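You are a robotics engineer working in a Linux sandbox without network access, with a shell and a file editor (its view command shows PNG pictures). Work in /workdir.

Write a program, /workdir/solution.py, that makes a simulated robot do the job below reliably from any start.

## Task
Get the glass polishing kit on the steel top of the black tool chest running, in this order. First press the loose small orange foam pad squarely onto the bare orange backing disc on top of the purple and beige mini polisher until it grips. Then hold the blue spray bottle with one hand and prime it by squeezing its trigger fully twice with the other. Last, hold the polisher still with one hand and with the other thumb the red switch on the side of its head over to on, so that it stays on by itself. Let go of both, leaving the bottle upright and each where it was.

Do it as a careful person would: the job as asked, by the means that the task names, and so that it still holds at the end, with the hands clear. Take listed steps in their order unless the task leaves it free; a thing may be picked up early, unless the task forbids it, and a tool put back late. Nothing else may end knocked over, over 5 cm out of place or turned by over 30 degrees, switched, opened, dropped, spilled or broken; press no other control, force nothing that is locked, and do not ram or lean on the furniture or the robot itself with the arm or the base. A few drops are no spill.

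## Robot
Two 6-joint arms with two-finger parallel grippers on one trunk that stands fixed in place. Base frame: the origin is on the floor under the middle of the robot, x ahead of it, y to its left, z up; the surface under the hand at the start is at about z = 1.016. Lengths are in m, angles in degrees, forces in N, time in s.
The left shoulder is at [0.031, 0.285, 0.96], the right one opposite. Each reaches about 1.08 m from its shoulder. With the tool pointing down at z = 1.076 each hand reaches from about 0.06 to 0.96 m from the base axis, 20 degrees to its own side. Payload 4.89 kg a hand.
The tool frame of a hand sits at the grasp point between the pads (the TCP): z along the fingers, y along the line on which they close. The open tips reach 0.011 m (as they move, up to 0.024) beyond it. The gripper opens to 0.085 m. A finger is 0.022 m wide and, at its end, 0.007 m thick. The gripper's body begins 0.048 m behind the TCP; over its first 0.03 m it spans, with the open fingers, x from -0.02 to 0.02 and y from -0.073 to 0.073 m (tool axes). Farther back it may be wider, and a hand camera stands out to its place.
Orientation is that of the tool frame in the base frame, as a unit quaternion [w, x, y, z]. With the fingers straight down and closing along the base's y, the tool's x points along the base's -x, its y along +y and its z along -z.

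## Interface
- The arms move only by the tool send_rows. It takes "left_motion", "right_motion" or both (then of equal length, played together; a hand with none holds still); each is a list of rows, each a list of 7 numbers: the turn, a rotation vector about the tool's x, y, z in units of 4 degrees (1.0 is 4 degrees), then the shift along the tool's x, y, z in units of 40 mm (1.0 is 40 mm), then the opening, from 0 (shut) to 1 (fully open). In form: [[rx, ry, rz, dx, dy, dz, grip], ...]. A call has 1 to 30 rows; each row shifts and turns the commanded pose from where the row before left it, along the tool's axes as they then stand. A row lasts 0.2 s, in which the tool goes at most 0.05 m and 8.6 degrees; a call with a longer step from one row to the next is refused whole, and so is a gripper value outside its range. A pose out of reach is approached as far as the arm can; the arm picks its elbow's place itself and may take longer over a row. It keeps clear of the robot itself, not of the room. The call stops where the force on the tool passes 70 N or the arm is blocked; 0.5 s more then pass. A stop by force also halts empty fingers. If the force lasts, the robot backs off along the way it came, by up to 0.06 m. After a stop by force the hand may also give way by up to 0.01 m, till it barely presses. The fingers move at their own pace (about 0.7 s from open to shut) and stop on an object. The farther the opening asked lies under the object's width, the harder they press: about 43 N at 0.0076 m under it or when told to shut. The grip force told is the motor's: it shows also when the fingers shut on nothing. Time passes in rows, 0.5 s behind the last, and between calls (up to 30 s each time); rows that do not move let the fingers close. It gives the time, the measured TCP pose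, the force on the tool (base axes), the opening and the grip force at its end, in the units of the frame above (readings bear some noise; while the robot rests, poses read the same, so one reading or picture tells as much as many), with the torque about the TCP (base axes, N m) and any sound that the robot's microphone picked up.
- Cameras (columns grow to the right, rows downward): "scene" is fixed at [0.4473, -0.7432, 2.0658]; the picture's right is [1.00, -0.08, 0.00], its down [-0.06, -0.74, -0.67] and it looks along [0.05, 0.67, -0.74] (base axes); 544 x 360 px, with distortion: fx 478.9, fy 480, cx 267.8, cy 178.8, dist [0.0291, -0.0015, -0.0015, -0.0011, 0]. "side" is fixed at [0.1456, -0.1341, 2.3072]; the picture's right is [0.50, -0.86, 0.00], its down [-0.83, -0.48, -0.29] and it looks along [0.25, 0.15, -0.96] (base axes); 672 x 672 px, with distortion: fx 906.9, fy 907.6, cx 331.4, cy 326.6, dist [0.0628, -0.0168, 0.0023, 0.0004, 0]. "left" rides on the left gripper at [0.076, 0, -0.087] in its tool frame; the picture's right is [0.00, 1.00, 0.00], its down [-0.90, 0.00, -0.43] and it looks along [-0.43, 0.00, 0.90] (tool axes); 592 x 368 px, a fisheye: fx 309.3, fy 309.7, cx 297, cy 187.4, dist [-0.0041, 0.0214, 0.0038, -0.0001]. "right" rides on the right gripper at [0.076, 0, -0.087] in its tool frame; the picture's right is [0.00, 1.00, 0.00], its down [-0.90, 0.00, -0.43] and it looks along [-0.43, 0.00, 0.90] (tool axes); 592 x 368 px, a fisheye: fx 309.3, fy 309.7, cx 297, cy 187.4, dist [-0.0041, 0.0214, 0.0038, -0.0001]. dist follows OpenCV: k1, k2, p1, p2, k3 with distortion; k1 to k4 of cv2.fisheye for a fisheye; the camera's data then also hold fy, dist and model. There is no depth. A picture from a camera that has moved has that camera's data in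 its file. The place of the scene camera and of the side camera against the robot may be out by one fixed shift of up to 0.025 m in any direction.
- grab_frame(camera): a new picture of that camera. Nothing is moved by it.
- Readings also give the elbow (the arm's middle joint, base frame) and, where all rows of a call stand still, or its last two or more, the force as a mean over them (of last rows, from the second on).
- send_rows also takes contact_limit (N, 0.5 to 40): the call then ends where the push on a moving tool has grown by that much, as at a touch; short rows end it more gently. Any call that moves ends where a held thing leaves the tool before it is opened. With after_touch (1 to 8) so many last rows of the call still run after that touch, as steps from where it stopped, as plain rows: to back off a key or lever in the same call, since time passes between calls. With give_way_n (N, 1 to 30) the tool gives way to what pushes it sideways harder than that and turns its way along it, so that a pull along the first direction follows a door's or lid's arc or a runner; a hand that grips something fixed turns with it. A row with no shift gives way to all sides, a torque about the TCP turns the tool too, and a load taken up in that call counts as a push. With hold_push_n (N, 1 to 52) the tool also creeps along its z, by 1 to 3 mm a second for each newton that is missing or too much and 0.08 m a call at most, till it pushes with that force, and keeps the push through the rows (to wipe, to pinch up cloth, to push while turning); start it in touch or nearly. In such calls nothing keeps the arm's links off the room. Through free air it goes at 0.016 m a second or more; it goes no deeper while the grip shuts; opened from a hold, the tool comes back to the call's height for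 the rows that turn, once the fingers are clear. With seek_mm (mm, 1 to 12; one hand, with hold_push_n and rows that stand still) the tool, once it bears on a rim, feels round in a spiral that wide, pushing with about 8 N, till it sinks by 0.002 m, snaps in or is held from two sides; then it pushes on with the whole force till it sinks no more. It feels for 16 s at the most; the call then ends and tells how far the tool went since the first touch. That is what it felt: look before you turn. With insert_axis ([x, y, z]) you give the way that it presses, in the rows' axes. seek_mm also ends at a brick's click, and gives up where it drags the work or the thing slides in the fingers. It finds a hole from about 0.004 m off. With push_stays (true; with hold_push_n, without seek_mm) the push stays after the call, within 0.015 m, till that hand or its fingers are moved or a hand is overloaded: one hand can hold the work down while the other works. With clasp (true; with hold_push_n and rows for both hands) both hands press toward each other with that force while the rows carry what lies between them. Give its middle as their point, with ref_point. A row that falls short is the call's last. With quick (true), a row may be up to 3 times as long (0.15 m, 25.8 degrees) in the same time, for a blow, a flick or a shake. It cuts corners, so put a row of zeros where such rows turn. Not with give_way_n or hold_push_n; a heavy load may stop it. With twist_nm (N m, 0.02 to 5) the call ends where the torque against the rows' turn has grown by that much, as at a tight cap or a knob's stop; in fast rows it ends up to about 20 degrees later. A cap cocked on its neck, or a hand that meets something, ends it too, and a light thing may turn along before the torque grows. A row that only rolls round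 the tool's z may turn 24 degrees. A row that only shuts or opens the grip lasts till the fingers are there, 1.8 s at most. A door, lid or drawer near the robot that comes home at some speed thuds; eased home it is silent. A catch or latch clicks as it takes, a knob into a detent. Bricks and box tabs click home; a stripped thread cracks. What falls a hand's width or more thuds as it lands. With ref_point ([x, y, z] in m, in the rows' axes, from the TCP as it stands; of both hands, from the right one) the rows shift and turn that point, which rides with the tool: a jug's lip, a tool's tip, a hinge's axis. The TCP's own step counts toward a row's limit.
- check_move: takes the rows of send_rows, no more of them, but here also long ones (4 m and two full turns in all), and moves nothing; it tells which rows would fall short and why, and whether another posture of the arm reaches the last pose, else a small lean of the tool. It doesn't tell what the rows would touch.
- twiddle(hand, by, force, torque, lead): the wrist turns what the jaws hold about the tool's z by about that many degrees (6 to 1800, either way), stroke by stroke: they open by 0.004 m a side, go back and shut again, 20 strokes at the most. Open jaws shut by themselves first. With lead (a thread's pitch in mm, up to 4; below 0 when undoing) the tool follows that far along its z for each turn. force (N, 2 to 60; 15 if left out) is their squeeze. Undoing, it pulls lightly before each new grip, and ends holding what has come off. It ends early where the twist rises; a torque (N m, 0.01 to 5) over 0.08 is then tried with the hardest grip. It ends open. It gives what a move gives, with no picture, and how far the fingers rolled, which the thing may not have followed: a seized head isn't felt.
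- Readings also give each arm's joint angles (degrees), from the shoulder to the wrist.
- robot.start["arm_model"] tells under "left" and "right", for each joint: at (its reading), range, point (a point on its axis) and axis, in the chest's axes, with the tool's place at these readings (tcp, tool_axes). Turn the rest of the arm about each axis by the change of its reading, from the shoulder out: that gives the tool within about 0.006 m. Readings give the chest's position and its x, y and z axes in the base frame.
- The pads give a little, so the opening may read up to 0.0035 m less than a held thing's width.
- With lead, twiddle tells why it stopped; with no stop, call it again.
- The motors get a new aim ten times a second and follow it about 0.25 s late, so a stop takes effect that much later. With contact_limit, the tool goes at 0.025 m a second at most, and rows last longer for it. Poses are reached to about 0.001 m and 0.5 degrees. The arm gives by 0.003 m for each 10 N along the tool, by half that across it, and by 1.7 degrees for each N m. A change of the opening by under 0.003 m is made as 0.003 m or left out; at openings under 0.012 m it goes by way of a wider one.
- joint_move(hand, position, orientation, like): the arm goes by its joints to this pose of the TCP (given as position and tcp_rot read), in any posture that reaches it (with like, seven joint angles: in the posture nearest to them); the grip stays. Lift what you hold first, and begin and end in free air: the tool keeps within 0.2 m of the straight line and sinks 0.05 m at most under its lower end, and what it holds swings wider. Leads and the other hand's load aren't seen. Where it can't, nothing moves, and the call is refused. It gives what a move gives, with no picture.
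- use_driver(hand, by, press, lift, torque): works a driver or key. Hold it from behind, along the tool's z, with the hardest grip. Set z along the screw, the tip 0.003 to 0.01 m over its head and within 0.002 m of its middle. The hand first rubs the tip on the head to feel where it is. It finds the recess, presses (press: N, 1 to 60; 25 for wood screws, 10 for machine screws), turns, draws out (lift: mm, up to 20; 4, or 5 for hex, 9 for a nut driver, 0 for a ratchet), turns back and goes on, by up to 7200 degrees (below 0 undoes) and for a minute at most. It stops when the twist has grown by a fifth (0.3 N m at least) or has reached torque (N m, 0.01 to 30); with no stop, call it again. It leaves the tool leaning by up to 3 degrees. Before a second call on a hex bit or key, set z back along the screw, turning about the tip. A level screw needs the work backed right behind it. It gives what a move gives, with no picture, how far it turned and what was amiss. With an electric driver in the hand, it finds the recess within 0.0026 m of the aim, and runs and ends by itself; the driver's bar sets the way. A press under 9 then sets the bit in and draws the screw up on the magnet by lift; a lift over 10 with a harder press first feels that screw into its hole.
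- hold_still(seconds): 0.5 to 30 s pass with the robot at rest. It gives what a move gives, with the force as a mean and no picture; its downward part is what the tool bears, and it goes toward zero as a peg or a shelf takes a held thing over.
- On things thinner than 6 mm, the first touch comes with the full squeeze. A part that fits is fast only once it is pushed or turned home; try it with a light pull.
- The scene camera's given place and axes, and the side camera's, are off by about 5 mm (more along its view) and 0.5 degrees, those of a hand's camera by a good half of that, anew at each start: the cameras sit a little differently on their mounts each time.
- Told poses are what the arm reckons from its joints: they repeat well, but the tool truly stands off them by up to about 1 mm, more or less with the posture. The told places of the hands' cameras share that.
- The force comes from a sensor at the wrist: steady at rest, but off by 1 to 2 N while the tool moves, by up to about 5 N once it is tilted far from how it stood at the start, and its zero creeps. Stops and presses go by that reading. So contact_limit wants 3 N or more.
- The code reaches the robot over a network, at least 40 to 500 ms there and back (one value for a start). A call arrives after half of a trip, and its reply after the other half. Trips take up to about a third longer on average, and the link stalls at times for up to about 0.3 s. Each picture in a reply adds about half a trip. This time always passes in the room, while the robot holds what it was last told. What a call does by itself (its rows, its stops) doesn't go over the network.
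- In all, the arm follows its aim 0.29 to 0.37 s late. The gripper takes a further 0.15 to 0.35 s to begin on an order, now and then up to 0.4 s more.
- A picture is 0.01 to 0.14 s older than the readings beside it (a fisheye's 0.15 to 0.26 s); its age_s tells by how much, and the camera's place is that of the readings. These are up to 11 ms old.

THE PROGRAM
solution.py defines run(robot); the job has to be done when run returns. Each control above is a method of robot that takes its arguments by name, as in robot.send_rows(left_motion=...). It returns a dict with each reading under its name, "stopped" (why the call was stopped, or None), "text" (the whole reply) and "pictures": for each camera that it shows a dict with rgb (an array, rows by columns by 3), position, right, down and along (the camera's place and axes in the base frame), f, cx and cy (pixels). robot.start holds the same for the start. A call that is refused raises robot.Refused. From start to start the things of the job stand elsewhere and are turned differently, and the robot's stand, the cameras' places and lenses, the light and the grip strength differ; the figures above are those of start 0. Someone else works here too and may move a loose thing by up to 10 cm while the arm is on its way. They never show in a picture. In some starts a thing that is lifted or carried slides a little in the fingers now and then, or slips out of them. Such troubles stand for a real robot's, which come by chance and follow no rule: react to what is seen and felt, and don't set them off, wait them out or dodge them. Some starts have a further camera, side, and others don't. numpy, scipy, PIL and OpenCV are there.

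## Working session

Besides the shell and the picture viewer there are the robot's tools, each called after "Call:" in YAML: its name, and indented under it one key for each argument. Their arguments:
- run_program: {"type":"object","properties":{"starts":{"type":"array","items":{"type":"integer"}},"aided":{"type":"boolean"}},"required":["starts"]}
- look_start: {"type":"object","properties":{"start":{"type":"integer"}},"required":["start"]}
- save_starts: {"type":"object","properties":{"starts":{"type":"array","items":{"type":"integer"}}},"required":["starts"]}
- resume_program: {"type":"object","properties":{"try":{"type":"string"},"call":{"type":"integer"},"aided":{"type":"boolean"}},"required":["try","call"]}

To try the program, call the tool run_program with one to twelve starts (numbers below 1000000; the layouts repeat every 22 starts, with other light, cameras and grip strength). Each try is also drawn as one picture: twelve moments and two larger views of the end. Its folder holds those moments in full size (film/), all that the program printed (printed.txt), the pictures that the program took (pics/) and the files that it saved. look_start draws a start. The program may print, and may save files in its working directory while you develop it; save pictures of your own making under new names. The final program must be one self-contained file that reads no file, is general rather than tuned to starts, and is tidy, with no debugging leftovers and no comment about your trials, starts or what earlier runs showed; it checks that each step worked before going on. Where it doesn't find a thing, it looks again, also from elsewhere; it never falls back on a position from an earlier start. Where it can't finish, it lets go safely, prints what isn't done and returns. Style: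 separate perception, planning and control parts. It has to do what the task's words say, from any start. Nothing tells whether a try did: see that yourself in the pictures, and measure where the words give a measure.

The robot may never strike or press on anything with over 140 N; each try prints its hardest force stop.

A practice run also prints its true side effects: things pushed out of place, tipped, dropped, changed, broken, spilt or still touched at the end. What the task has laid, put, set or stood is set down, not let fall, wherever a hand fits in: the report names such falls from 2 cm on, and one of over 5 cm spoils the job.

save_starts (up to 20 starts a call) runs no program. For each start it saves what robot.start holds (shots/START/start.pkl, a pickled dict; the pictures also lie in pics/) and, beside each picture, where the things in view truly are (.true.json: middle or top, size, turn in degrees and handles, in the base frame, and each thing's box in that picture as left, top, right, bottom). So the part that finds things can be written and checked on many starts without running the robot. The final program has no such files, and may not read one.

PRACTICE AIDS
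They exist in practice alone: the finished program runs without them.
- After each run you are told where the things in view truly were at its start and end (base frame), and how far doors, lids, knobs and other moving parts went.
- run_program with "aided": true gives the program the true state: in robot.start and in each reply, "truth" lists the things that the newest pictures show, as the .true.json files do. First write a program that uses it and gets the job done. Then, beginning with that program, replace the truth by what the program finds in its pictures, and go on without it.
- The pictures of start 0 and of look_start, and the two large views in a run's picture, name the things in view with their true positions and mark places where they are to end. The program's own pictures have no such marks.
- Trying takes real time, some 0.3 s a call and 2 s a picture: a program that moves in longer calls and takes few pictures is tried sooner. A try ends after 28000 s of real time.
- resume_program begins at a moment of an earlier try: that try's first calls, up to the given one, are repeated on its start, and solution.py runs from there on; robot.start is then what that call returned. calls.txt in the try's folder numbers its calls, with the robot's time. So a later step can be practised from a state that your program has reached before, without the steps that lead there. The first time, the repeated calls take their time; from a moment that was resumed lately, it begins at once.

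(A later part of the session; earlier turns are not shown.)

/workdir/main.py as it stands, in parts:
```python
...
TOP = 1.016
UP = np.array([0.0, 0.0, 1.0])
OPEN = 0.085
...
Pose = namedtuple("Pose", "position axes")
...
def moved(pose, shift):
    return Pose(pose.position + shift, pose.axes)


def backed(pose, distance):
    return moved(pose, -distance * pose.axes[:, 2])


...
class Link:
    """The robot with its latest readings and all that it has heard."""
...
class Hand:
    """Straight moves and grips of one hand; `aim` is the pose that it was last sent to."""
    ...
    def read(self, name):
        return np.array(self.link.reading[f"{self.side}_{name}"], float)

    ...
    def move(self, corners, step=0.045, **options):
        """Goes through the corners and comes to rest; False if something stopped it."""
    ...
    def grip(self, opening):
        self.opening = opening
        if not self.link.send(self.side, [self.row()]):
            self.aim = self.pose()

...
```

```bash
cd /workdir && for s in 22014 22018; do echo == $s; grep -E "fit_pad|pad/1|LOCATE pad" runs/018_start$s/log.txt | head -32 | cut -c1-300 | sed 's/fit_pad>//; s/>attain>go//; s/set_pad>//' | grep -v "search"; done
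```

```text
== 22014
   LOCATE pad [ 0.8397 -0.2116  1.016   0.    ]
#12 t20.7 take_pad>close_in right n7  p[ 0.8222 -0.2119  1.1131] f[0.5 0.6 0.5] w0.0853 g0.1  
   SEE #13 right pad/1 seen[ 0.8545 -0.204   1.012   3.2908] shown[1.] -> [ 0.8572 -0.2007  1.016   3.1327] sd[1.4 1.1 0.7 6.7] cam[ 3.4  4.7 -1.4]
#14 t22.4 take_pad>close_in right n3  p[ 0.8388 -0.2006  1.1126] f[0.2 0.6 0.3] w0.0853 g0.0  
   SEE #15 right pad/1 seen[ 0.8547 -0.2038  1.0116  2.1064] shown[1.] -> [ 0.8573 -0.2006  1.016   2.5984] sd[1.2 1.  0.7 4.6] cam[ 3.4  4.7 -1.5]
#16 t24.4 take_pad>close_in right n4  p[ 0.8492 -0.2005  1.0673] f[0.3 0.3 0.9] w0.0853 g0.0  
   SEE #17 right pad/1 seen[ 0.856  -0.2038  1.0113  0.5702] shown[0.98] -> [ 0.8577 -0.2005  1.0159  1.7962] sd[1.1 0.9 0.6 3.6] cam[ 3.4  4.7 -1.6]
#18 t26.0 take_pad>reach right n3  p[ 0.8502 -0.2     1.0642] f[0.2 0.3 0.8] w0.0853 g0.1  
#19 t28.5 take_pad right n8 {'contact_limit': 4.0} p[ 0.8553 -0.2002  1.0395] f[0.5 0.4 0.6] w0.0853 g0.0  
#20 t30.0 take_pad right n1  p[ 0.8547 -0.1999  1.0429] f[-1.2  0.5  5.8] w0.0544 g12.1  
#21 t31.7 lay_pad>carry>go right n7  p[ 0.8557 -0.2006  1.1541] f[ 0.   0.5 -0.1] w0.0500 g0.1 stopped in row 7 (right hand): the held thing left the tool; the commanded pose is now the measured one 
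#22 t32.7 lay_pad>carry>holds_pad right n1  p[ 0.8553 -0.2004  1.1544] f[0.1 0.5 0. ] w0.0504 g0.1  
#23 t34.3 set_pad right n1  p[ 0.8553 -0.2004  1.1544] f[0.3 0.4 0.2] w0.0853 g0.0  
#24 t35.7 set_pad right n3  p[ 0.8551 -0.2002  1.1811] f[0.1 0.3 0.6] w0.0853 g0.2  
#25 t37.9 reach right n7  p[ 0.6985 -0.0704  1.168 ] f[ 0.1  0.4 -0.1] w0.0853 g0.0  
#27 t39.6 close_in right n3  p[ 0.6984 -0.0704  1.1681] f[0.3 0.  0. ] w0.0853 g0.1  
   LOCATE pad [ 0.8549 -0.2109  1.016   0.    ]
   LOCATE pad [ 0.837  -0.2119  1.016   0.    ]
#37 t50.5 take_pad>close_in right n14  p[ 0.8197 -0.212   1.1137] f[0.3 0.2 0.5] w0.0853 g0.1  
   SEE #38 right pad/1 seen[ 0.8538 -0.2036  1.0124 -1.218 ] shown[1.] -> [ 0.8569 -0.2002  1.0161 -1.168 ] sd[1.4 1.  0.7 6.7] cam[ 3.4  4.7 -1.5]
#39 t52.3 take_pad>close_in right n3  p[ 0.8393 -0.2008  1.1136] f[0.5 0.6 0.6] w0.0853 g0.1  
   SEE #40 right pad/1 seen[ 0.8534 -0.2039  1.0119 -0.7588] shown[1.] -> [ 0.8565 -0.2004  1.0161 -0.9453] sd[1.1 0.9 0.6 4.6] cam[ 3.4  4.7 -1.5]
#41 t54.2 take_pad>close_in right n4  p[ 0.8488 -0.2007  1.0678] f[0.2 0.  0.8] w0.0853 g0.1  
   SEE #42 right pad/1 seen[ 0.8552 -0.2037  1.011  -2.7735] shown[0.98] -> [ 0.8569 -0.2003  1.016  -1.6679] sd[1.  0.8 0.6 3.5] cam[ 3.4  4.8 -1.6]
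#43 t55.9 take_pad>reach right n3  p[ 0.8501 -0.2005  1.0649] f[0.  0.2 0.8] w0.0853 g0.1  
#44 t58.3 take_pad right n8 {'contact_limit': 4.0} p[ 0.8554 -0.2005  1.0404] f[0.3 0.3 0.6] w0.0853 g0.1  
#45 t59.9 take_pad right n1  p[ 0.8547 -0.2007  1.0443] f[-1.5  1.1  8.2] w0.0544 g12.5  
#46 t62.1 lay_pad>carry>go right n7  p[ 0.8554 -0.2008  1.155 ] f[-0.1  0.2  0.1] w0.0533 g12.5  
#47 t64.1 lay_pad>sight_disc>carry>go right n6  p[ 0.7807 -0.1413  1.1557] f[ 0.1  0.6 -0.2] w0.0533 g12.6  
#49 t67.1 lay_pad>carry>go right n9  p[ 0.6971 -0.0708  1.1554] f[-0.1  0.3  0.3] w0.0533 g11.9  
== 22018
   LOCATE pad [ 0.8575 -0.202   1.016   0.    ]
#9 t17.0 take_pad>close_in right n7  p[ 0.8401 -0.2021  1.1132] f[ 0.3 -0.1 -0.1] w0.0853 g0.0  
   SEE #10 right pad/1 seen[ 0.863  -0.1992  1.0139 -1.594 ] shown[0.98] -> [ 0.8604 -0.1983  1.016  -1.5082] sd[1.4 1.1 0.7 6.4] cam[ 0.9 -0.8 -2.8]
#11 t18.7 take_pad>close_in right n4  p[ 0.8526 -0.1982  1.0675] f[0.3 0.  0. ] w0.0853 g0.1  
   SEE #12 right pad/1 seen[ 0.8636 -0.1987  1.0139 -1.4163] shown[1.] -> [ 0.8607 -0.198   1.0159 -1.4777] sd[1.2 1.  0.7 4.3] cam[ 0.9 -0.8 -2.9]
#13 t20.3 take_pad>reach right n3  p[ 0.854  -0.1976  1.0645] f[ 0.3 -0.4  0.2] w0.0853 g0.0  
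#14 t22.6 take_pad right n8 {'contact_limit': 4.0} p[ 0.8591 -0.1977  1.0401] f[ 0.6 -0.5  0.5] w0.0853 g0.1  
#15 t24.1 take_pad right n1  p[ 0.8583 -0.1976  1.0441] f[-0.6  0.   7.4] w0.0548 g12.0  
#16 t25.8 lay_pad>carry>go right n7  p[ 0.8583 -0.1981  1.1549] f[ 0.1  0.  -0.1] w0.0504 g0.1 stopped in row 7 (right hand): the held thing left the tool; the commanded pose is now the measured one 
#17 t26.6 lay_pad>carry>holds_pad right n1  p[ 0.8583 -0.1981  1.1549] f[ 0.2  0.  -0.2] w0.0504 g0.0  
#18 t28.0 set_pad right n1  p[ 0.8583 -0.1982  1.1549] f[ 0.1  0.  -0.3] w0.0853 g0.1  
#19 t29.3 set_pad right n3  p[ 0.8582 -0.1981  1.1821] f[ 0.4 -0.4 -0.2] w0.0853 g0.1  
#20 t31.4 reach right n7  p[ 0.7001 -0.0679  1.1684] f[ 0.3  0.1 -0.2] w0.0853 g0.1  
#22 t33.0 close_in right n3  p[ 0.7003 -0.0681  1.1683] f[ 0.3  0.2 -0.4] w0.0853 g0.1  
   LOCATE pad [ 0.846 -0.202  1.016  0.   ]
   LOCATE pad [ 0.8436 -0.1958  1.016   0.    ]
#32 t42.9 take_pad>close_in right n14  p[ 0.8269 -0.196   1.1141] f[ 0.1 -0.2 -0.5] w0.0853 g0.1  
   SEE #33 right pad/1 seen[ 0.8598 -0.1968  1.0145 -0.2856] shown[1.] -> [ 0.8575 -0.196   1.016  -0.2769] sd[1.3 1.  0.7 6.7] cam[ 0.8 -0.8 -2.9]
#34 t44.4 take_pad>close_in right n3  p[ 0.8401 -0.1968  1.1143] f[ 0.   0.4 -0.5] w0.0853 g0.2  
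   SEE #35 right pad/1 seen[ 0.8594 -0.1969  1.0148 -0.5856] shown[1.] -> [ 0.8574 -0.196   1.0161 -0.4478] sd[1.1 0.9 0.6 4.6] cam[ 0.8 -0.9 -2.8]
#36 t46.2 take_pad>close_in right n4  p[ 0.85   -0.1964  1.0681] f[0.1 0.4 0.3] w0.0853 g0.1  
   SEE #37 right pad/1 seen[ 0.8609 -0.1965  1.014  -2.8374] shown[0.97] -> [ 0.8577 -0.1959  1.0161 -1.3603] sd[1.1 0.8 0.6 3.6] cam[ 0.8 -0.9 -2.8]
#38 t47.7 take_pad>reach right n3  p[ 0.8509 -0.1969  1.0653] f[-0.2  0.   0.5] w0.0853 g0.0  
#39 t50.0 take_pad right n8 {'contact_limit': 4.0} p[ 0.8562 -0.1969  1.0403] f[ 0.2 -0.2  0.5] w0.0853 g0.0  
#40 t51.3 take_pad right n1  p[ 0.8558 -0.1966  1.0421] f[-0.2 -0.3  2.6] w0.0540 g10.5  
#41 t54.0 lay_pad>carry>go right n7  p[ 0.8561 -0.1965  1.1558] f[ 0.1  0.1 -0.5] w0.0532 g10.5  
#42 t56.0 lay_pad>sight_disc>carry>go right n6  p[ 0.7837 -0.1391  1.1559] f[ 0.1 -0.3  0. ] w0.0532 g10.8  
#44 t58.8 lay_pad>carry>go right n9  p[ 0.699  -0.0697  1.1557] f[ 0.3 -0.3 -0.1] w0.0532 g10.6  
#45 t62.0 lay_pad right n17 {'contact_limit': 3.0} p[ 0.699  -0.0697  1.1412] f[-0.1 -0.3  0.7] w0.0532 g10.5 stopped in row 13 (right hand): TOUCH 
#46 t63.5 set_pad right n1  p[ 0.699  -0.0698  1.1412] f[ 0.1 -0.4  0. ] w0.0853 g0.0  
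```

```bash
cd /workdir && cat > probe_grip.py <<'E'


def run(robot):
    link=Link(robot); h=Hand(link,'right'); R=h.aim.axes; lean=np.degrees(np.arccos(-R[2,2])); print('lean',lean)
    def truth():
        T=robot.grab_frame(camera='right')['truth']; T=T['things'] if isinstance(T,dict) else T
        return np.array([t for t in T if t['name']=='small cutting pad'][0]['centre'])
    for dz in DZ:
        out=[]
        for rep in range(4):
            c=truth(); c[2]=TOP
            goal=backed(Pose(c+(0.0145+dz+0.011*np.sin(np.radians(lean)))*UP,R),.008)
            h.move([goal],.005); z0=h.read('position')[2]
            h.grip(W); a='z%.1f>%.1f F%.0f %.1f/%.0f'%(1e3*(z0-TOP),1e3*(h.read('position')[2]-TOP),h.read('force')[2],1e3*h.read('width'),h.read('finger_force'))
            ok=h.move([moved(goal,.045*UP)],.025); a+=' up %.1f/%.0f%s'%(1e3*h.read('width'),h.read('finger_force'),'' if ok else ' LOST')
            h.move([moved(goal,.005*UP)],.01); h.grip(OPEN); out.append(a)
        print('%.0f'%(1e3*dz),' | '.join(out))
E
(cat main.py; echo "DZ=(-.0025,0,.002,.004,-.004,-.0025,0); W=.050"; cat probe_grip.py) > solution.py
```

```text
(no output)
```

Call:
resume_program:
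  try: "018_start22014"
  call: 19
  aided: true

```text
start 22014: the program ran to its end; ended at 287 s after 168 calls; force stops 0; side effects: none; picture: runs/019_start22014/film.png
truly, at the start (base frame, m): mini polisher backing plate middle [0.7, -0.07, 1.108], turned to 0.0 degrees (shut 0.0, open 360.0); glass cleaner spray bottle middle [0.608, 0.129, 1.128], turned 100.0 degrees; spray trigger middle [0.614, 0.095, 1.192], turned to -0.0 degrees (shut 0.0, open 18.0); mini polisher middle [0.7, 0.03, 1.058], turned -90.0 degrees; mini polisher switch middle [0.659, -0.07, 1.046], turned to -7.0 degrees (shut -7.0, open 7.0); chest key middle [0.57, -0.259, 1.02], turned -90.0 degrees; chest lock knob middle [0.479, -0.035, 0.947], turned to 0.0 degrees (shut 0.0, open 90.0); pack charge button middle [0.688, 0.151, 1.12], slid to -0.0 (shut 0.0, open 0.003); battery pack two middle [0.7, 0.121, 1.088], turned -90.0 degrees; mini polisher speed dial middle [0.7, 0.191, 1.038], turned to 0.0 degrees (shut 0.0, open 135.0)
truly, at the end (base frame, m): mini polisher backing plate middle [0.7, -0.07, 1.108], turned to 0.0 degrees (shut 0.0, open 360.0); glass cleaner spray bottle middle [0.608, 0.129, 1.128], turned 100.0 degrees; spray trigger middle [0.614, 0.095, 1.192], turned to -0.0 degrees (shut 0.0, open 18.0); mini polisher middle [0.7, 0.03, 1.058], turned -90.0 degrees; mini polisher switch middle [0.659, -0.07, 1.046], turned to -7.0 degrees (shut -7.0, open 7.0); small cutting pad middle [0.875, -0.2, 1.027], turned -103.0 degrees; tin cap middle [1.05, -0.371, 1.048], turned -90.0 degrees; trim balm tin middle [1.05, -0.371, 1.033], turned -90.0 degrees; tablet power key middle [0.968, 0.051, 1.028], slid to -0.0 (shut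 0.0, open 0.003); chest key middle [0.57, -0.259, 1.02], turned -90.0 degrees; wide top chest drawer middle [0.702, -0.038, 0.816], slid to 0.0 (shut 0.0, open 0.464); battery pack two middle [0.7, 0.121, 1.088], turned -90.0 degrees; tablet with keyboard middle [0.953, 0.177, 1.02], turned -93.0 degrees; pack charge button middle [0.688, 0.151, 1.12], slid to -0.0 (shut 0.0, open 0.003); tablet screen middle [1.045, 0.172, 1.126], turned to 110.0 degrees (shut 0.0, open 115.0); mini polisher speed dial middle [0.7, 0.191, 1.038], turned to 0.0 degrees (shut 0.0, open 135.0)
truly, parts that move: mini polisher backing plate turns from 0 (shut) to 360 (open) degrees: 0 at the start, 0 to 0 on the way, 0 at the end; spray trigger turns from 0 (shut) to 18 (open) degrees: -0 at the start, -0 to -0 on the way, -0 at the end; mini polisher switch turns from -7 (shut) to 7 (open) degrees: -7 at the start, -7 to -7 on the way, -7 at the end; chest lock knob turns from 0 (shut) to 90 (open) degrees: 0 at the start, 0 to 0 on the way, 0 at the end; pack charge button slides from 0 (shut) to 3 (open) mm: -0 at the start, -0 to -0 on the way, -0 at the end; mini polisher speed dial turns from 0 (shut) to 135 (open) degrees: 0 at the start, 0 to 0 on the way, 0 at the end; tablet power key slides from 0 (shut) to 3 (open) mm: -0 at the start, -0 to -0 on the way, -0 at the end; wide top chest drawer slides from 0 (shut) to 464 (open) mm: 0 at the start, 0 to 0 on the way, 0 at the end
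lean 11.9346229395806
-2 z21.9>25.2 F6 54.4/12 up 53.3/13 | z21.9>25.8 F6 53.3/13 up 53.3/13 | z22.7>25.3 F7 53.3/13 up 53.3/12 | z22.4>24.8 F5 53.3/12 up 52.9/11
0 z24.9>27.0 F5 53.6/11 up 52.6/12 | z25.5>27.4 F5 53.3/12 up 52.9/12 | z25.4>28.0 F7 52.9/12 up 52.9/12 | z25.3>27.6 F5 52.9/12 up 52.9/12
2 z27.3>31.5 F9 52.6/13 up 52.6/11 | z27.7>31.0 F6 52.9/13 up 52.9/11 | z28.1>31.2 F8 53.6/12 up 52.6/11 | z27.8>31.3 F7 52.9/11 up 52.9/11
4 z29.7>32.9 F6 53.6/11 up 52.9/12 | z30.2>32.9 F7 53.6/12 up 52.9/11 | z30.4>34.1 F7 52.9/12 up 52.9/11 | z30.6>33.8 F7 53.3/12 up 52.9/11
-4 z20.5>22.4 F5 53.3/13 up 52.9/11 | z20.2>22.2 F5 52.9/12 up 52.9/11 | z20.5>23.5 F7 52.9/12 up 52.6/11 | z21.0>23.1 F6 53.6/11 up 49.7/0 LOST
-2 z22.5>25.5 F6 53.3/12 up 52.9/11 | z22.5>26.3 F6 52.9/11 up 52.9/10 | z22.9>25.6 F6 52.9/11 up 52.9/12 | z23.0>26.6 F8 53.3/12 up 52.9/11
0 z25.4>28.0 F5 52.9/12 up 52.9/11 | z25.1>28.1 F5 52.9/12 up 52.9/11 | z25.7>29.2 F6 52.9/12 up 52.9/11 | z25.5>27.9 F5 53.6/11 up 52.9/11
```

```bash
cd /workdir && ls && wc -l main.py && cat build.sh && sed -n 1,420p main.py
```

```text
build.sh
camlib.py
colstat.py
data.py
dev_suffix.py
exp_head.py
exp_last_aided.py
kin.py
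main.py
main_v1.py
main_v2.py
main_v3.py
main_v4.py
mont.py
pics
plan_all.sh
probe_grip.py
runs
sheet.py
shots
solution.py
start0
summ.py
t_all.py
t_body.py
t_body2.py
t_body3.py
t_bot.py
t_dims.py
t_fit.py
t_fixed.py
t_fore.py
t_held.py
t_hold.py
t_pad.py
t_padbias.py
t_plan.py
t_spot.py
t_sw.py
tools_list.py
v
1330 main.py
#!/bin/bash
cd /workdir; cat main.py dev_suffix.py > solution.py; python3 -c "import solution"
"""Fit the pad to the mini polisher, prime the spray bottle and switch the polisher on.

Lengths are in metres, angles in degrees, forces in newtons. A thing's place is
[x, y, z, heading] of its foot in the base frame.
"""
import heapq
import itertools
import re
from collections import namedtuple

import cv2
import numpy as np
from scipy.ndimage import map_coordinates, maximum_filter
from scipy.spatial.transform import Rotation


class Unfinished(Exception):
    """The job can't be carried on."""


class Slipped(Exception):
    """The pad has left the fingers."""


# ----------------------------------------------------------------------------------------------
# Geometry
# ----------------------------------------------------------------------------------------------

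TOP = 1.016
UP = np.array([0.0, 0.0, 1.0])
OPEN = 0.085
SIDES = ("left", "right")

Pose = namedtuple("Pose", "position axes")


def other(side):
    return SIDES[1 - SIDES.index(side)]


def unit(vectors):
    return vectors / (np.linalg.norm(vectors, axis=-1, keepdims=True) + 1e-12)


def wrapped(angle):
    return (angle + 180.0) % 360.0 - 180.0


def apart(first, second):
    """The horizontal distance between two points or places."""
    return float(np.hypot(first[0] - second[0], first[1] - second[1]))


def level(heading):
    """The horizontal unit vector with this heading."""
    return np.array([np.cos(np.radians(heading)), np.sin(np.radians(heading)), 0.0])


def turn(axis, angle):
    return cv2.Rodrigues(np.radians(angle) * np.asarray(axis, float))[0]


def turn_between(first, second):
    """The rotation vector, in radians and the first axes, that leads to the second axes."""
    return Rotation.from_matrix(first.T @ second).as_rotvec()


def pointing(heading, dip):
    """Tool axes with the fingers along a heading, dipped below level, and the camera beneath."""
    return turn(UP, heading) @ turn([0, 1, 0], 90.0 + dip)


def heading_of(axes):
    return float(np.degrees(np.arctan2(-axes[0, 1], axes[1, 1])))


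def moved(pose, shift):
    return Pose(pose.position + shift, pose.axes)


def backed(pose, distance):
    return moved(pose, -distance * pose.axes[:, 2])


def between(start, end, step, angle):
    """Evenly spaced poses on the straight way from start (left out) to end."""
    shift, rotation = end.position - start.position, turn_between(start.axes, end.axes)
    count = int(max(np.linalg.norm(shift) / step, np.degrees(np.linalg.norm(rotation)) / angle)) + 1
    return [Pose(start.position + shift * share, start.axes @ cv2.Rodrigues(rotation * share)[0])
            for share in np.arange(1, count + 1) / count]


def put(place, points):
    """Points given in a thing's own axes, in the base frame."""
    return np.asarray(points, float) @ turn(UP, place[3]).T + place[:3]


def rings(profile, count=48):
    """Points on level circles about the z axis, given as (radius, height)."""
    return np.array([radius * level(angle) + height * UP for radius, height in profile
                     for angle in np.arange(count) * 360.0 / count])


def oval(length, width, centre):
    """Points on a level ellipse with these half axes."""
    return rings([(1.0, 0.0)]) * (length, width, 0.0) + centre


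def barrel(radius, start, end, height):
    """Points on the two ends of a cylinder that lies along x."""
    return rings([(radius, start), (radius, end)], 24)[:, [2, 0, 1]] + height * UP


def lattice(xs, ys, zs):
    return np.array(list(itertools.product(xs, ys, zs)), float)


# ----------------------------------------------------------------------------------------------
# The things, each in its own axes
# ----------------------------------------------------------------------------------------------

# Ranges of hue, saturation and brightness, the mix of red, green and blue that shows the edges,
# and the colour that it turns into where it is overexposed.
Colour = namedtuple("Colour", "hue saturation brightness mix glare", defaults=(None, None))
ORANGE = Colour((12, 46), (0.42, 1.0), (0.20, 2.0), (1, 0, -1))
RED = Colour((340, 10), (0.40, 1.0), (0.18, 2.0), (1, -1, 0))
PURPLE = Colour((280, 338), (0.14, 0.6), (0.12, 2.0), (0.6, -1, 0.4))
BEIGE = Colour((28, 80), (0.06, 0.34), (0.30, 2.0))
BLUE = Colour((188, 226), (0.26, 0.8), (0.22, 2.0), (-1, 0, 1),
              Colour((172, 198), (0.10, 0.8), (0.93, 2.0)))
NAVY = Colour((212, 245), (0.42, 1.0), (0.12, 2.0), (-0.5, -0.5, 1))
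BLACK = Colour((0, 359.99), (0.0, 0.3), (0.0, 0.6))

# A convex part of one colour; `ends(x, y, z)` tells where on its outline the colour ends.
Part = namedtuple("Part", "colour points ends", defaults=(lambda x, y, z: z > 0,))
# A box with its upright edges rounded by `radius`, which adds to its half sizes.
Solid = namedtuple("Solid", "centre half radius")
# `inside` shows `colour` and `outside` doesn't, with x toward the camera; `marks` tell the heading.
Thing = namedtuple("Thing", "name colour inside outside marks parts solids")

PAD_HEIGHT = 0.023
DISC_HEIGHT = 0.099
HANDLE = (0.084, 0.0, 0.030)
SWITCH_ON = (-0.012, 0.045, 0.031)
LAMP = (-0.029, 0.038, 0.031)
BOTTLE_WAIST = (0.0, 0.0, 0.090)
TRIGGER = (0.047, 0.0, 0.165)

DISC_PART = Part(ORANGE, rings([(0.0357, 0.096), (0.0357, 0.091)]), lambda x, y, z: z > 0.0955)
STACK_PART = Part(ORANGE, rings([(0.0391, 0.118), (0.0357, 0.091)]), lambda x, y, z: z > 0.117)
GRIP_PART = Part(PURPLE, barrel(0.0305, 0.040, 0.098, 0.030), lambda x, y, z: abs(x - 0.068) < 0.018)
SWITCH_PART = Part(RED, np.vstack([lattice((-0.0126,), (0.0398, 0.0452), (0.0232, 0.0378)),
                                   lattice((0.0126,), (0.0398, 0.0416), (0.0232, 0.0378))]))

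# x runs from the disc toward the battery, y toward the side with the switch.
POLISHER = Thing(
    "polisher", ORANGE, rings([(0.0, 0.098), (0.014, 0.098), (0.027, 0.098)], 8),
    rings([(0.058, 0.098)], 16),
    [(PURPLE, lattice((0.06, 0.075, 0.09), (-0.015, 0.0, 0.015), (0.04,))),
     (BEIGE, lattice((0.155, 0.19, 0.225), (-0.022, 0.0, 0.022), (0.095,)))],
    [DISC_PART, GRIP_PART, SWITCH_PART],
    [Solid((0.0, 0.0, 0.0495), (0.0, 0.0, 0.0495), 0.037),
     Solid((0.0, 0.0, 0.032), (0.035, 0.028, 0.032), 0.010),
     Solid((0.090, 0.0, 0.031), (0.050, 0.030, 0.031), 0.0),
     Solid((0.191, 0.0, 0.050), (0.052, 0.037, 0.050), 0.0),
     Solid((0.221, 0.012, 0.054), (0.0, 0.0, 0.054), 0.007),
     Solid((0.255, 0.0, 0.022), (0.012, 0.012, 0.012), 0.0)])
POLISHER_WITH_PAD = POLISHER._replace(
    inside=POLISHER.inside + 0.012 * UP, outside=rings([(0.062, 0.110)], 16),
    parts=[STACK_PART, GRIP_PART, SWITCH_PART],
    solids=POLISHER.solids + [Solid((0.0, 0.0, 0.110), (0.0, 0.0, 0.011), 0.039)])
POLISHER_SIDE = POLISHER_WITH_PAD._replace(parts=[SWITCH_PART])

PAD = Thing(
    "pad", ORANGE, rings([(0.0, 0.02), (0.014, 0.02), (0.028, 0.02)], 8),
    rings([(0.060, 0.014)], 16), [],
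    [Part(ORANGE, rings([(0.0393, 0.022), (0.036, 0.002)]), lambda x, y, z: z > 0.021)],
    [Solid((0.0, 0.0, 0.0115), (0.0, 0.0, 0.0115), 0.038)])
# Squashed between fingers that close along y.
HELD_PAD = PAD._replace(parts=[Part(ORANGE, np.vstack([
    oval(0.0400, 0.0263, (-0.0015, 0.0, 0.0205)), oval(0.0349, 0.0251, (-0.0015, 0.0, 0.0015))]))])

# x runs along the nozzle.
BOTTLE = Thing(
    "bottle", BLUE,
    np.array([(0.75 * radius, side * radius, height) for side in (-0.6, 0.0, 0.6)
              for radius, height in ((0.033, 0.122), (0.029, 0.136), (0.023, 0.150))]),
    np.vstack([lattice((0.0,), (-0.053, 0.053), (0.10, 0.12, 0.14)),
               lattice((0.0,), (-0.038, 0.038), (0.165,)),
               lattice((0.0,), (-0.008, 0.008), (0.195, 0.215))]),
    [(NAVY, lattice((0.055, 0.060), (-0.003, 0.003), (0.214,))),
     (BLACK, lattice((0.025, 0.035, 0.045), (-0.003, 0.003), (0.212,)))],
    [Part(BLUE, rings([(0.0353, 0.112), (0.0307, 0.130), (0.024, 0.145), (0.0173, 0.160),
                       (0.0134, 0.171)]),
          lambda x, y, z: (z < 0.160) & ((z > 0.113) | (abs(x) > 0.025))),
     Part(NAVY, barrel(0.0076, 0.053, 0.0622, 0.214))],
    [Solid((0.0, 0.0, 0.066), (0.0, 0.0, 0.066), 0.035),
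     Solid((0.0, 0.0, 0.160), (0.0, 0.0, 0.030), 0.024),
     Solid((0.0165, 0.0, 0.211), (0.050, 0.011, 0.013), 0.0)])


# ----------------------------------------------------------------------------------------------
# Perception
# ----------------------------------------------------------------------------------------------

WORK_AREA = ((0.30, -0.55), (1.05, 0.65))
CLEAR_FIT = 0.75

Sighting = namedtuple("Sighting", "place spread shown")


class View:
    """One picture, white-balanced, with its camera model."""

    def __init__(self, camera, picture):
        self.camera = camera
        self.position = np.array(picture["position"], float)
        self.axes = np.array([picture["right"], picture["down"], picture["along"]], float).T
        self.focal = np.array([picture["f"], picture.get("fy", picture["f"])], float)
        self.centre = np.array([picture["cx"], picture["cy"]], float)
        self.dist = np.r_[np.array(picture.get("dist", []), float), np.zeros(5)]
        self.fisheye = picture.get("model") == "fisheye"
        rgb = cv2.GaussianBlur(np.asarray(picture["rgb"], np.float32) / 255, (0, 0), 0.9)
        bright = rgb.max(axis=2)
        grey = rgb[(bright - rgb.min(axis=2) < 0.25 * bright) & (bright > 0.15) & (bright < 0.92)]
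        if len(grey) > 500:
            rgb *= np.median(grey.mean(axis=1, keepdims=True) / grey, axis=0)
        self.rgb = rgb
        self.hsv = cv2.cvtColor(rgb, cv2.COLOR_RGB2HSV)
        self.masks = {}

    def project(self, points):
        x, y, z = np.moveaxis((points - self.position) @ self.axes, -1, 0)
        k = self.dist
        if self.fisheye:
            radius = np.hypot(x, y) + 1e-12
            angle = np.minimum(np.arctan2(radius, z), 1.5)
            s = angle ** 2
            scale = angle * (1 + s * (k[0] + s * (k[1] + s * (k[2] + s * k[3])))) / radius
            u, v = x * scale, y * scale
        else:
            x, y = (np.clip(c / np.maximum(z, 1e-6), -1.2, 1.2) for c in (x, y))
            s = x * x + y * y
            scale = 1 + s * (k[0] + s * (k[1] + s * k[4]))
            u = x * scale + 2 * k[2] * x * y + k[3] * (s + 2 * x * x)
            v = y * scale + 2 * k[3] * x * y + k[2] * (s + 2 * y * y)
        return np.stack([u, v], axis=-1) * self.focal + self.centre

    def holds(self, pixels):
        return np.all((pixels > 2) & (pixels < np.array(self.rgb.shape[1::-1]) - 3), axis=-1)

    def mask(self, colour):
        if colour not in self.masks:
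            hue, saturation, brightness = np.moveaxis(self.hsv, -1, 0)
            mask = (hue - colour.hue[0]) % 360 <= (colour.hue[1] - colour.hue[0]) % 360
            mask &= (saturation >= colour.saturation[0]) & (saturation <= colour.saturation[1])
            mask &= (brightness >= colour.brightness[0]) & (brightness <= colour.brightness[1])
            mask = mask.astype(np.float32)
            if colour.glare:
                mask = np.maximum(mask, self.mask(colour.glare))
                highlights = cv2.morphologyEx(mask, cv2.MORPH_CLOSE, np.ones((15, 15)))
                mask = np.maximum(mask, highlights * (brightness > colour.glare.brightness[0]))
            self.masks[colour] = mask
        return self.masks[colour]

    def share(self, colour, points):
        """For each set of points, the share of them that show the colour."""
        return sample(self.mask(colour), self.project(points)).mean(axis=-1)

    def screened(self, point, balls):
        """Whether one of the balls (x, y, z, radius) stands between the camera and the point."""
        sight, offsets = unit(point - self.position), balls[:, :3] - self.position
        depth = offsets @ sight
        aside = np.linalg.norm(offsets - depth[:, None] * sight, axis=1)
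        return bool(np.any((aside < balls[:, 3]) & (depth > 0)
                           & (depth < np.linalg.norm(point - self.position))))

    def pixels_per_metre(self, point):
        return self.focal[0] / np.linalg.norm(point - self.position)


def sample(image, pixels):
    return map_coordinates(image, [pixels[..., 1], pixels[..., 0]], order=1)


def spot(view, thing, area, height, screens):
    """Where in the area the thing's colours fit the picture best: (score, place)."""
    x, y = np.meshgrid(*(np.arange(low, high, 0.006) for low, high in zip(*area)))
    feet = np.stack([x, y, np.full_like(x, height)], axis=-1)
    ahead = unit((view.position - feet) * (1, 1, 0))[..., None, :]

    def share(points):
        return view.share(thing.colour, feet[..., None, :] + points[:, :1] * ahead
                          + points[:, 1:2] * np.cross(UP, ahead) + points[:, 2:] * UP)

    fit = share(thing.inside) * (1 - share(thing.outside)) ** 3
    smooth = cv2.GaussianBlur(fit, (0, 0), 1.0)
    peaks = [tuple(peak) for peak in np.argwhere((smooth == maximum_filter(smooth, 7)) & (fit > 0.3))]
    best = (0.0, None)
    for peak in sorted(peaks, key=lambda peak: -smooth[peak])[:12]:
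        if view.screened(feet[peak] + thing.inside[:, 2].mean() * UP, screens):
            continue
        places = [np.r_[feet[peak], heading] for heading in np.arange(0.0, 360.0, 4.0)]
        marked = np.ones(len(places))
        for colour, points in thing.marks:
            marked *= 0.1 + 0.9 * view.share(colour, np.array([put(p, points) for p in places]))
        score = fit[peak] * (0.3 + 0.7 * np.sqrt(marked.max()))
        if score > best[0]:
            best = (score, places[np.argmax(np.roll(marked, 1) + marked + np.roll(marked, -1))])
    return best


def locate(views, thing, screens):
    """The thing's rough place on the top that most pictures agree on, or None."""
    votes = []
    for view in views:
        score, place = spot(view, thing, WORK_AREA, TOP, screens)
        if score > 0.5:
            votes.append((score * (1.5 if view.camera in SIDES else 1.0), place))
    if not votes:
        return None
    groups = [[vote for vote in votes if apart(vote[1], place) < 0.05] for _, place in votes]
    weights, places = map(np.array, zip(*max(groups, key=lambda g: sum(w for w, _ in g))))
    return np.r_[np.average(places[:, :3], axis=0, weights=weights), places[weights.argmax(), 3]]


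def outline(view, part, place):
    """Points on the part's outline, in the thing's axes, and their outward normals in pixels."""
    rays = put(place, part.points) - view.position
    sight = unit(rays.mean(axis=0))
    across = unit(np.cross(sight, view.axes[:, 1]))
    flat = rays @ np.c_[across, np.cross(sight, across)] / np.maximum(rays @ sight, 1e-3)[:, None]
    corners = part.points[cv2.convexHull(flat.astype(np.float32), returnPoints=False)[:, 0]]
    points, tangents = [], []
    for start, end in zip(corners, np.roll(corners, -1, axis=0)):
        count = int(np.linalg.norm(end - start) / 0.003) + 1
        points += [start + (end - start) * (k + 0.5) / count for k in range(count)]
        tangents += [unit(end - start)] * count
    points, tangents = np.array(points), np.array(tangents)
    pixels = view.project(put(place, points))
    along = view.project(put(place, points + 0.001 * tangents)) - pixels
    normals = unit(along[:, ::-1] * (1, -1))
    normals *= np.sign(np.sum(normals * (pixels - pixels.mean(axis=0)), axis=1))[:, None]
    keep = part.ends(*points.T) & view.holds(pixels)
    return points[keep], normals[keep]


def edges(view, colour, pixels, normals, reach):
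    """How far out along each normal the colour ends, in pixels; NaN where it doesn't."""
    steps = np.arange(-reach - 3.0, reach + 3.01, 0.5)
    line = pixels[:, None] + steps[:, None] * normals[:, None]
    tone = sample(view.rgb @ np.float32(colour.mix), line)
    mask = sample(view.mask(colour), line)
    fall = tone[:, 4:-8] - tone[:, 8:-4]
    ends = (mask[:, :-12] > 0.5) & (mask[:, 12:] < 0.5) & view.holds(line[:, 12:])
    rows = np.arange(len(pixels))
    peak = np.clip(np.argmax(fall * ends, axis=1), 1, fall.shape[1] - 2)
    before, top, after = (fall[rows, peak + k] for k in (-1, 0, 1))
    fine = np.clip(0.5 * (after - before) / np.maximum(2 * top - before - after, 1e-6), -1, 1)
    sharp = ends[rows, peak] & (top > 0.2 * tone[rows, peak]) & (top > 0.012)
    return np.where(sharp, steps[peak + 6] + 0.5 * fine, np.nan)


def refine(view, thing, guess):
    """Fits the outlines of the thing's parts to the picture.

    Gives the place as this camera sees it, its covariance, and for each part the share of its
    outline that lies on an edge.
    """
    place = guess.copy()
    prior = np.diag(1 / np.array([0.03, 0.03, 0.008, 30.0]) ** 2)
    nudges = np.diag([1e-4, 1e-4, 1e-4, 0.1])
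    for reach in (0.012, 0.008, 0.004, 0.003, 0.002):
        slopes, gaps, shown = [], [], []
        for part in thing.parts:
            points, normals = outline(view, part, place)
            pixels = view.project(put(place, points))
            scale = view.pixels_per_metre(put(place, part.points.mean(axis=0)))
            gap = edges(view, part.colour, pixels, normals, max(3, round(reach * scale)))
            slope = np.stack([np.sum((view.project(put(place + nudge, points)) - pixels) * normals,
                                     axis=1) / nudge.sum() for nudge in nudges], axis=1)
            share = np.sum(np.abs(gap) < 1.0 + 0.001 * scale) / max(len(gap), 20)
            used = np.isfinite(gap) & (share > 0.4 or reach > 0.0035)
            slopes.append(slope[used])
            gaps.append(gap[used])
            shown.append(share * (share > 0.4))
        slope, gap, step = np.vstack(slopes), np.concatenate(gaps), np.zeros(4)
        for tolerance in np.geomspace(400 * reach + 1, 1.0, 6):
            weight = 0.5 / (1 + ((gap - slope @ step) / tolerance) ** 2)
            certainty = slope.T @ (slope * weight[:, None]) + prior
            step = np.linalg.solve(certainty, slope.T @ (weight * gap) + prior @ (guess - place))
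        place = place + step
    ray = put(place, thing.parts[0].points.mean(axis=0)) - view.position
    spread = np.linalg.inv(certainty) + np.diag([0.0007, 0.0007, 0.0007, 0.7]) ** 2
    spread[:3, :3] += np.outer(0.012 * ray, 0.012 * ray)
    spread += np.diag([0.03, 0.03, 0.03, 30.0]) ** 2 * max(0.0, CLEAR_FIT - shown[0]) ** 2
    return Sighting(place, spread, shown)


def recognise(view, thing, expected, screens):
    """The thing's fit at its expected place or a clear one around it, whichever is best, or None."""
    guesses = [expected]
    _, found = spot(view, thing, (expected[:2] - 0.14, expected[:2] + 0.14), expected[2], screens)
    if found is not None:
        guesses += [found, np.r_[found[:3], expected[3]]]
    sightings = [s for s in (refine(view, thing, guess) for guess in guesses)
                 if s.shown[0] > (0.0 if apart(s.place, expected) < 0.025 else CLEAR_FIT)
                 and abs(s.place[2] - expected[2]) < 0.016]
    if not sightings:
        return None
    best = max(sum(s.shown) for s in sightings)
    return next(s for s in sightings if sum(s.shown) > best - 0.15)


def held_pad_shift(view, expected):
    """How far, level, the pad in the fingers is from its expected place; zero if that is unclear.

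    Across the closing line the picture is vaguer than the grasp, so there only a slide counts.
    """
    sighting = refine(view, HELD_PAD, expected)
```

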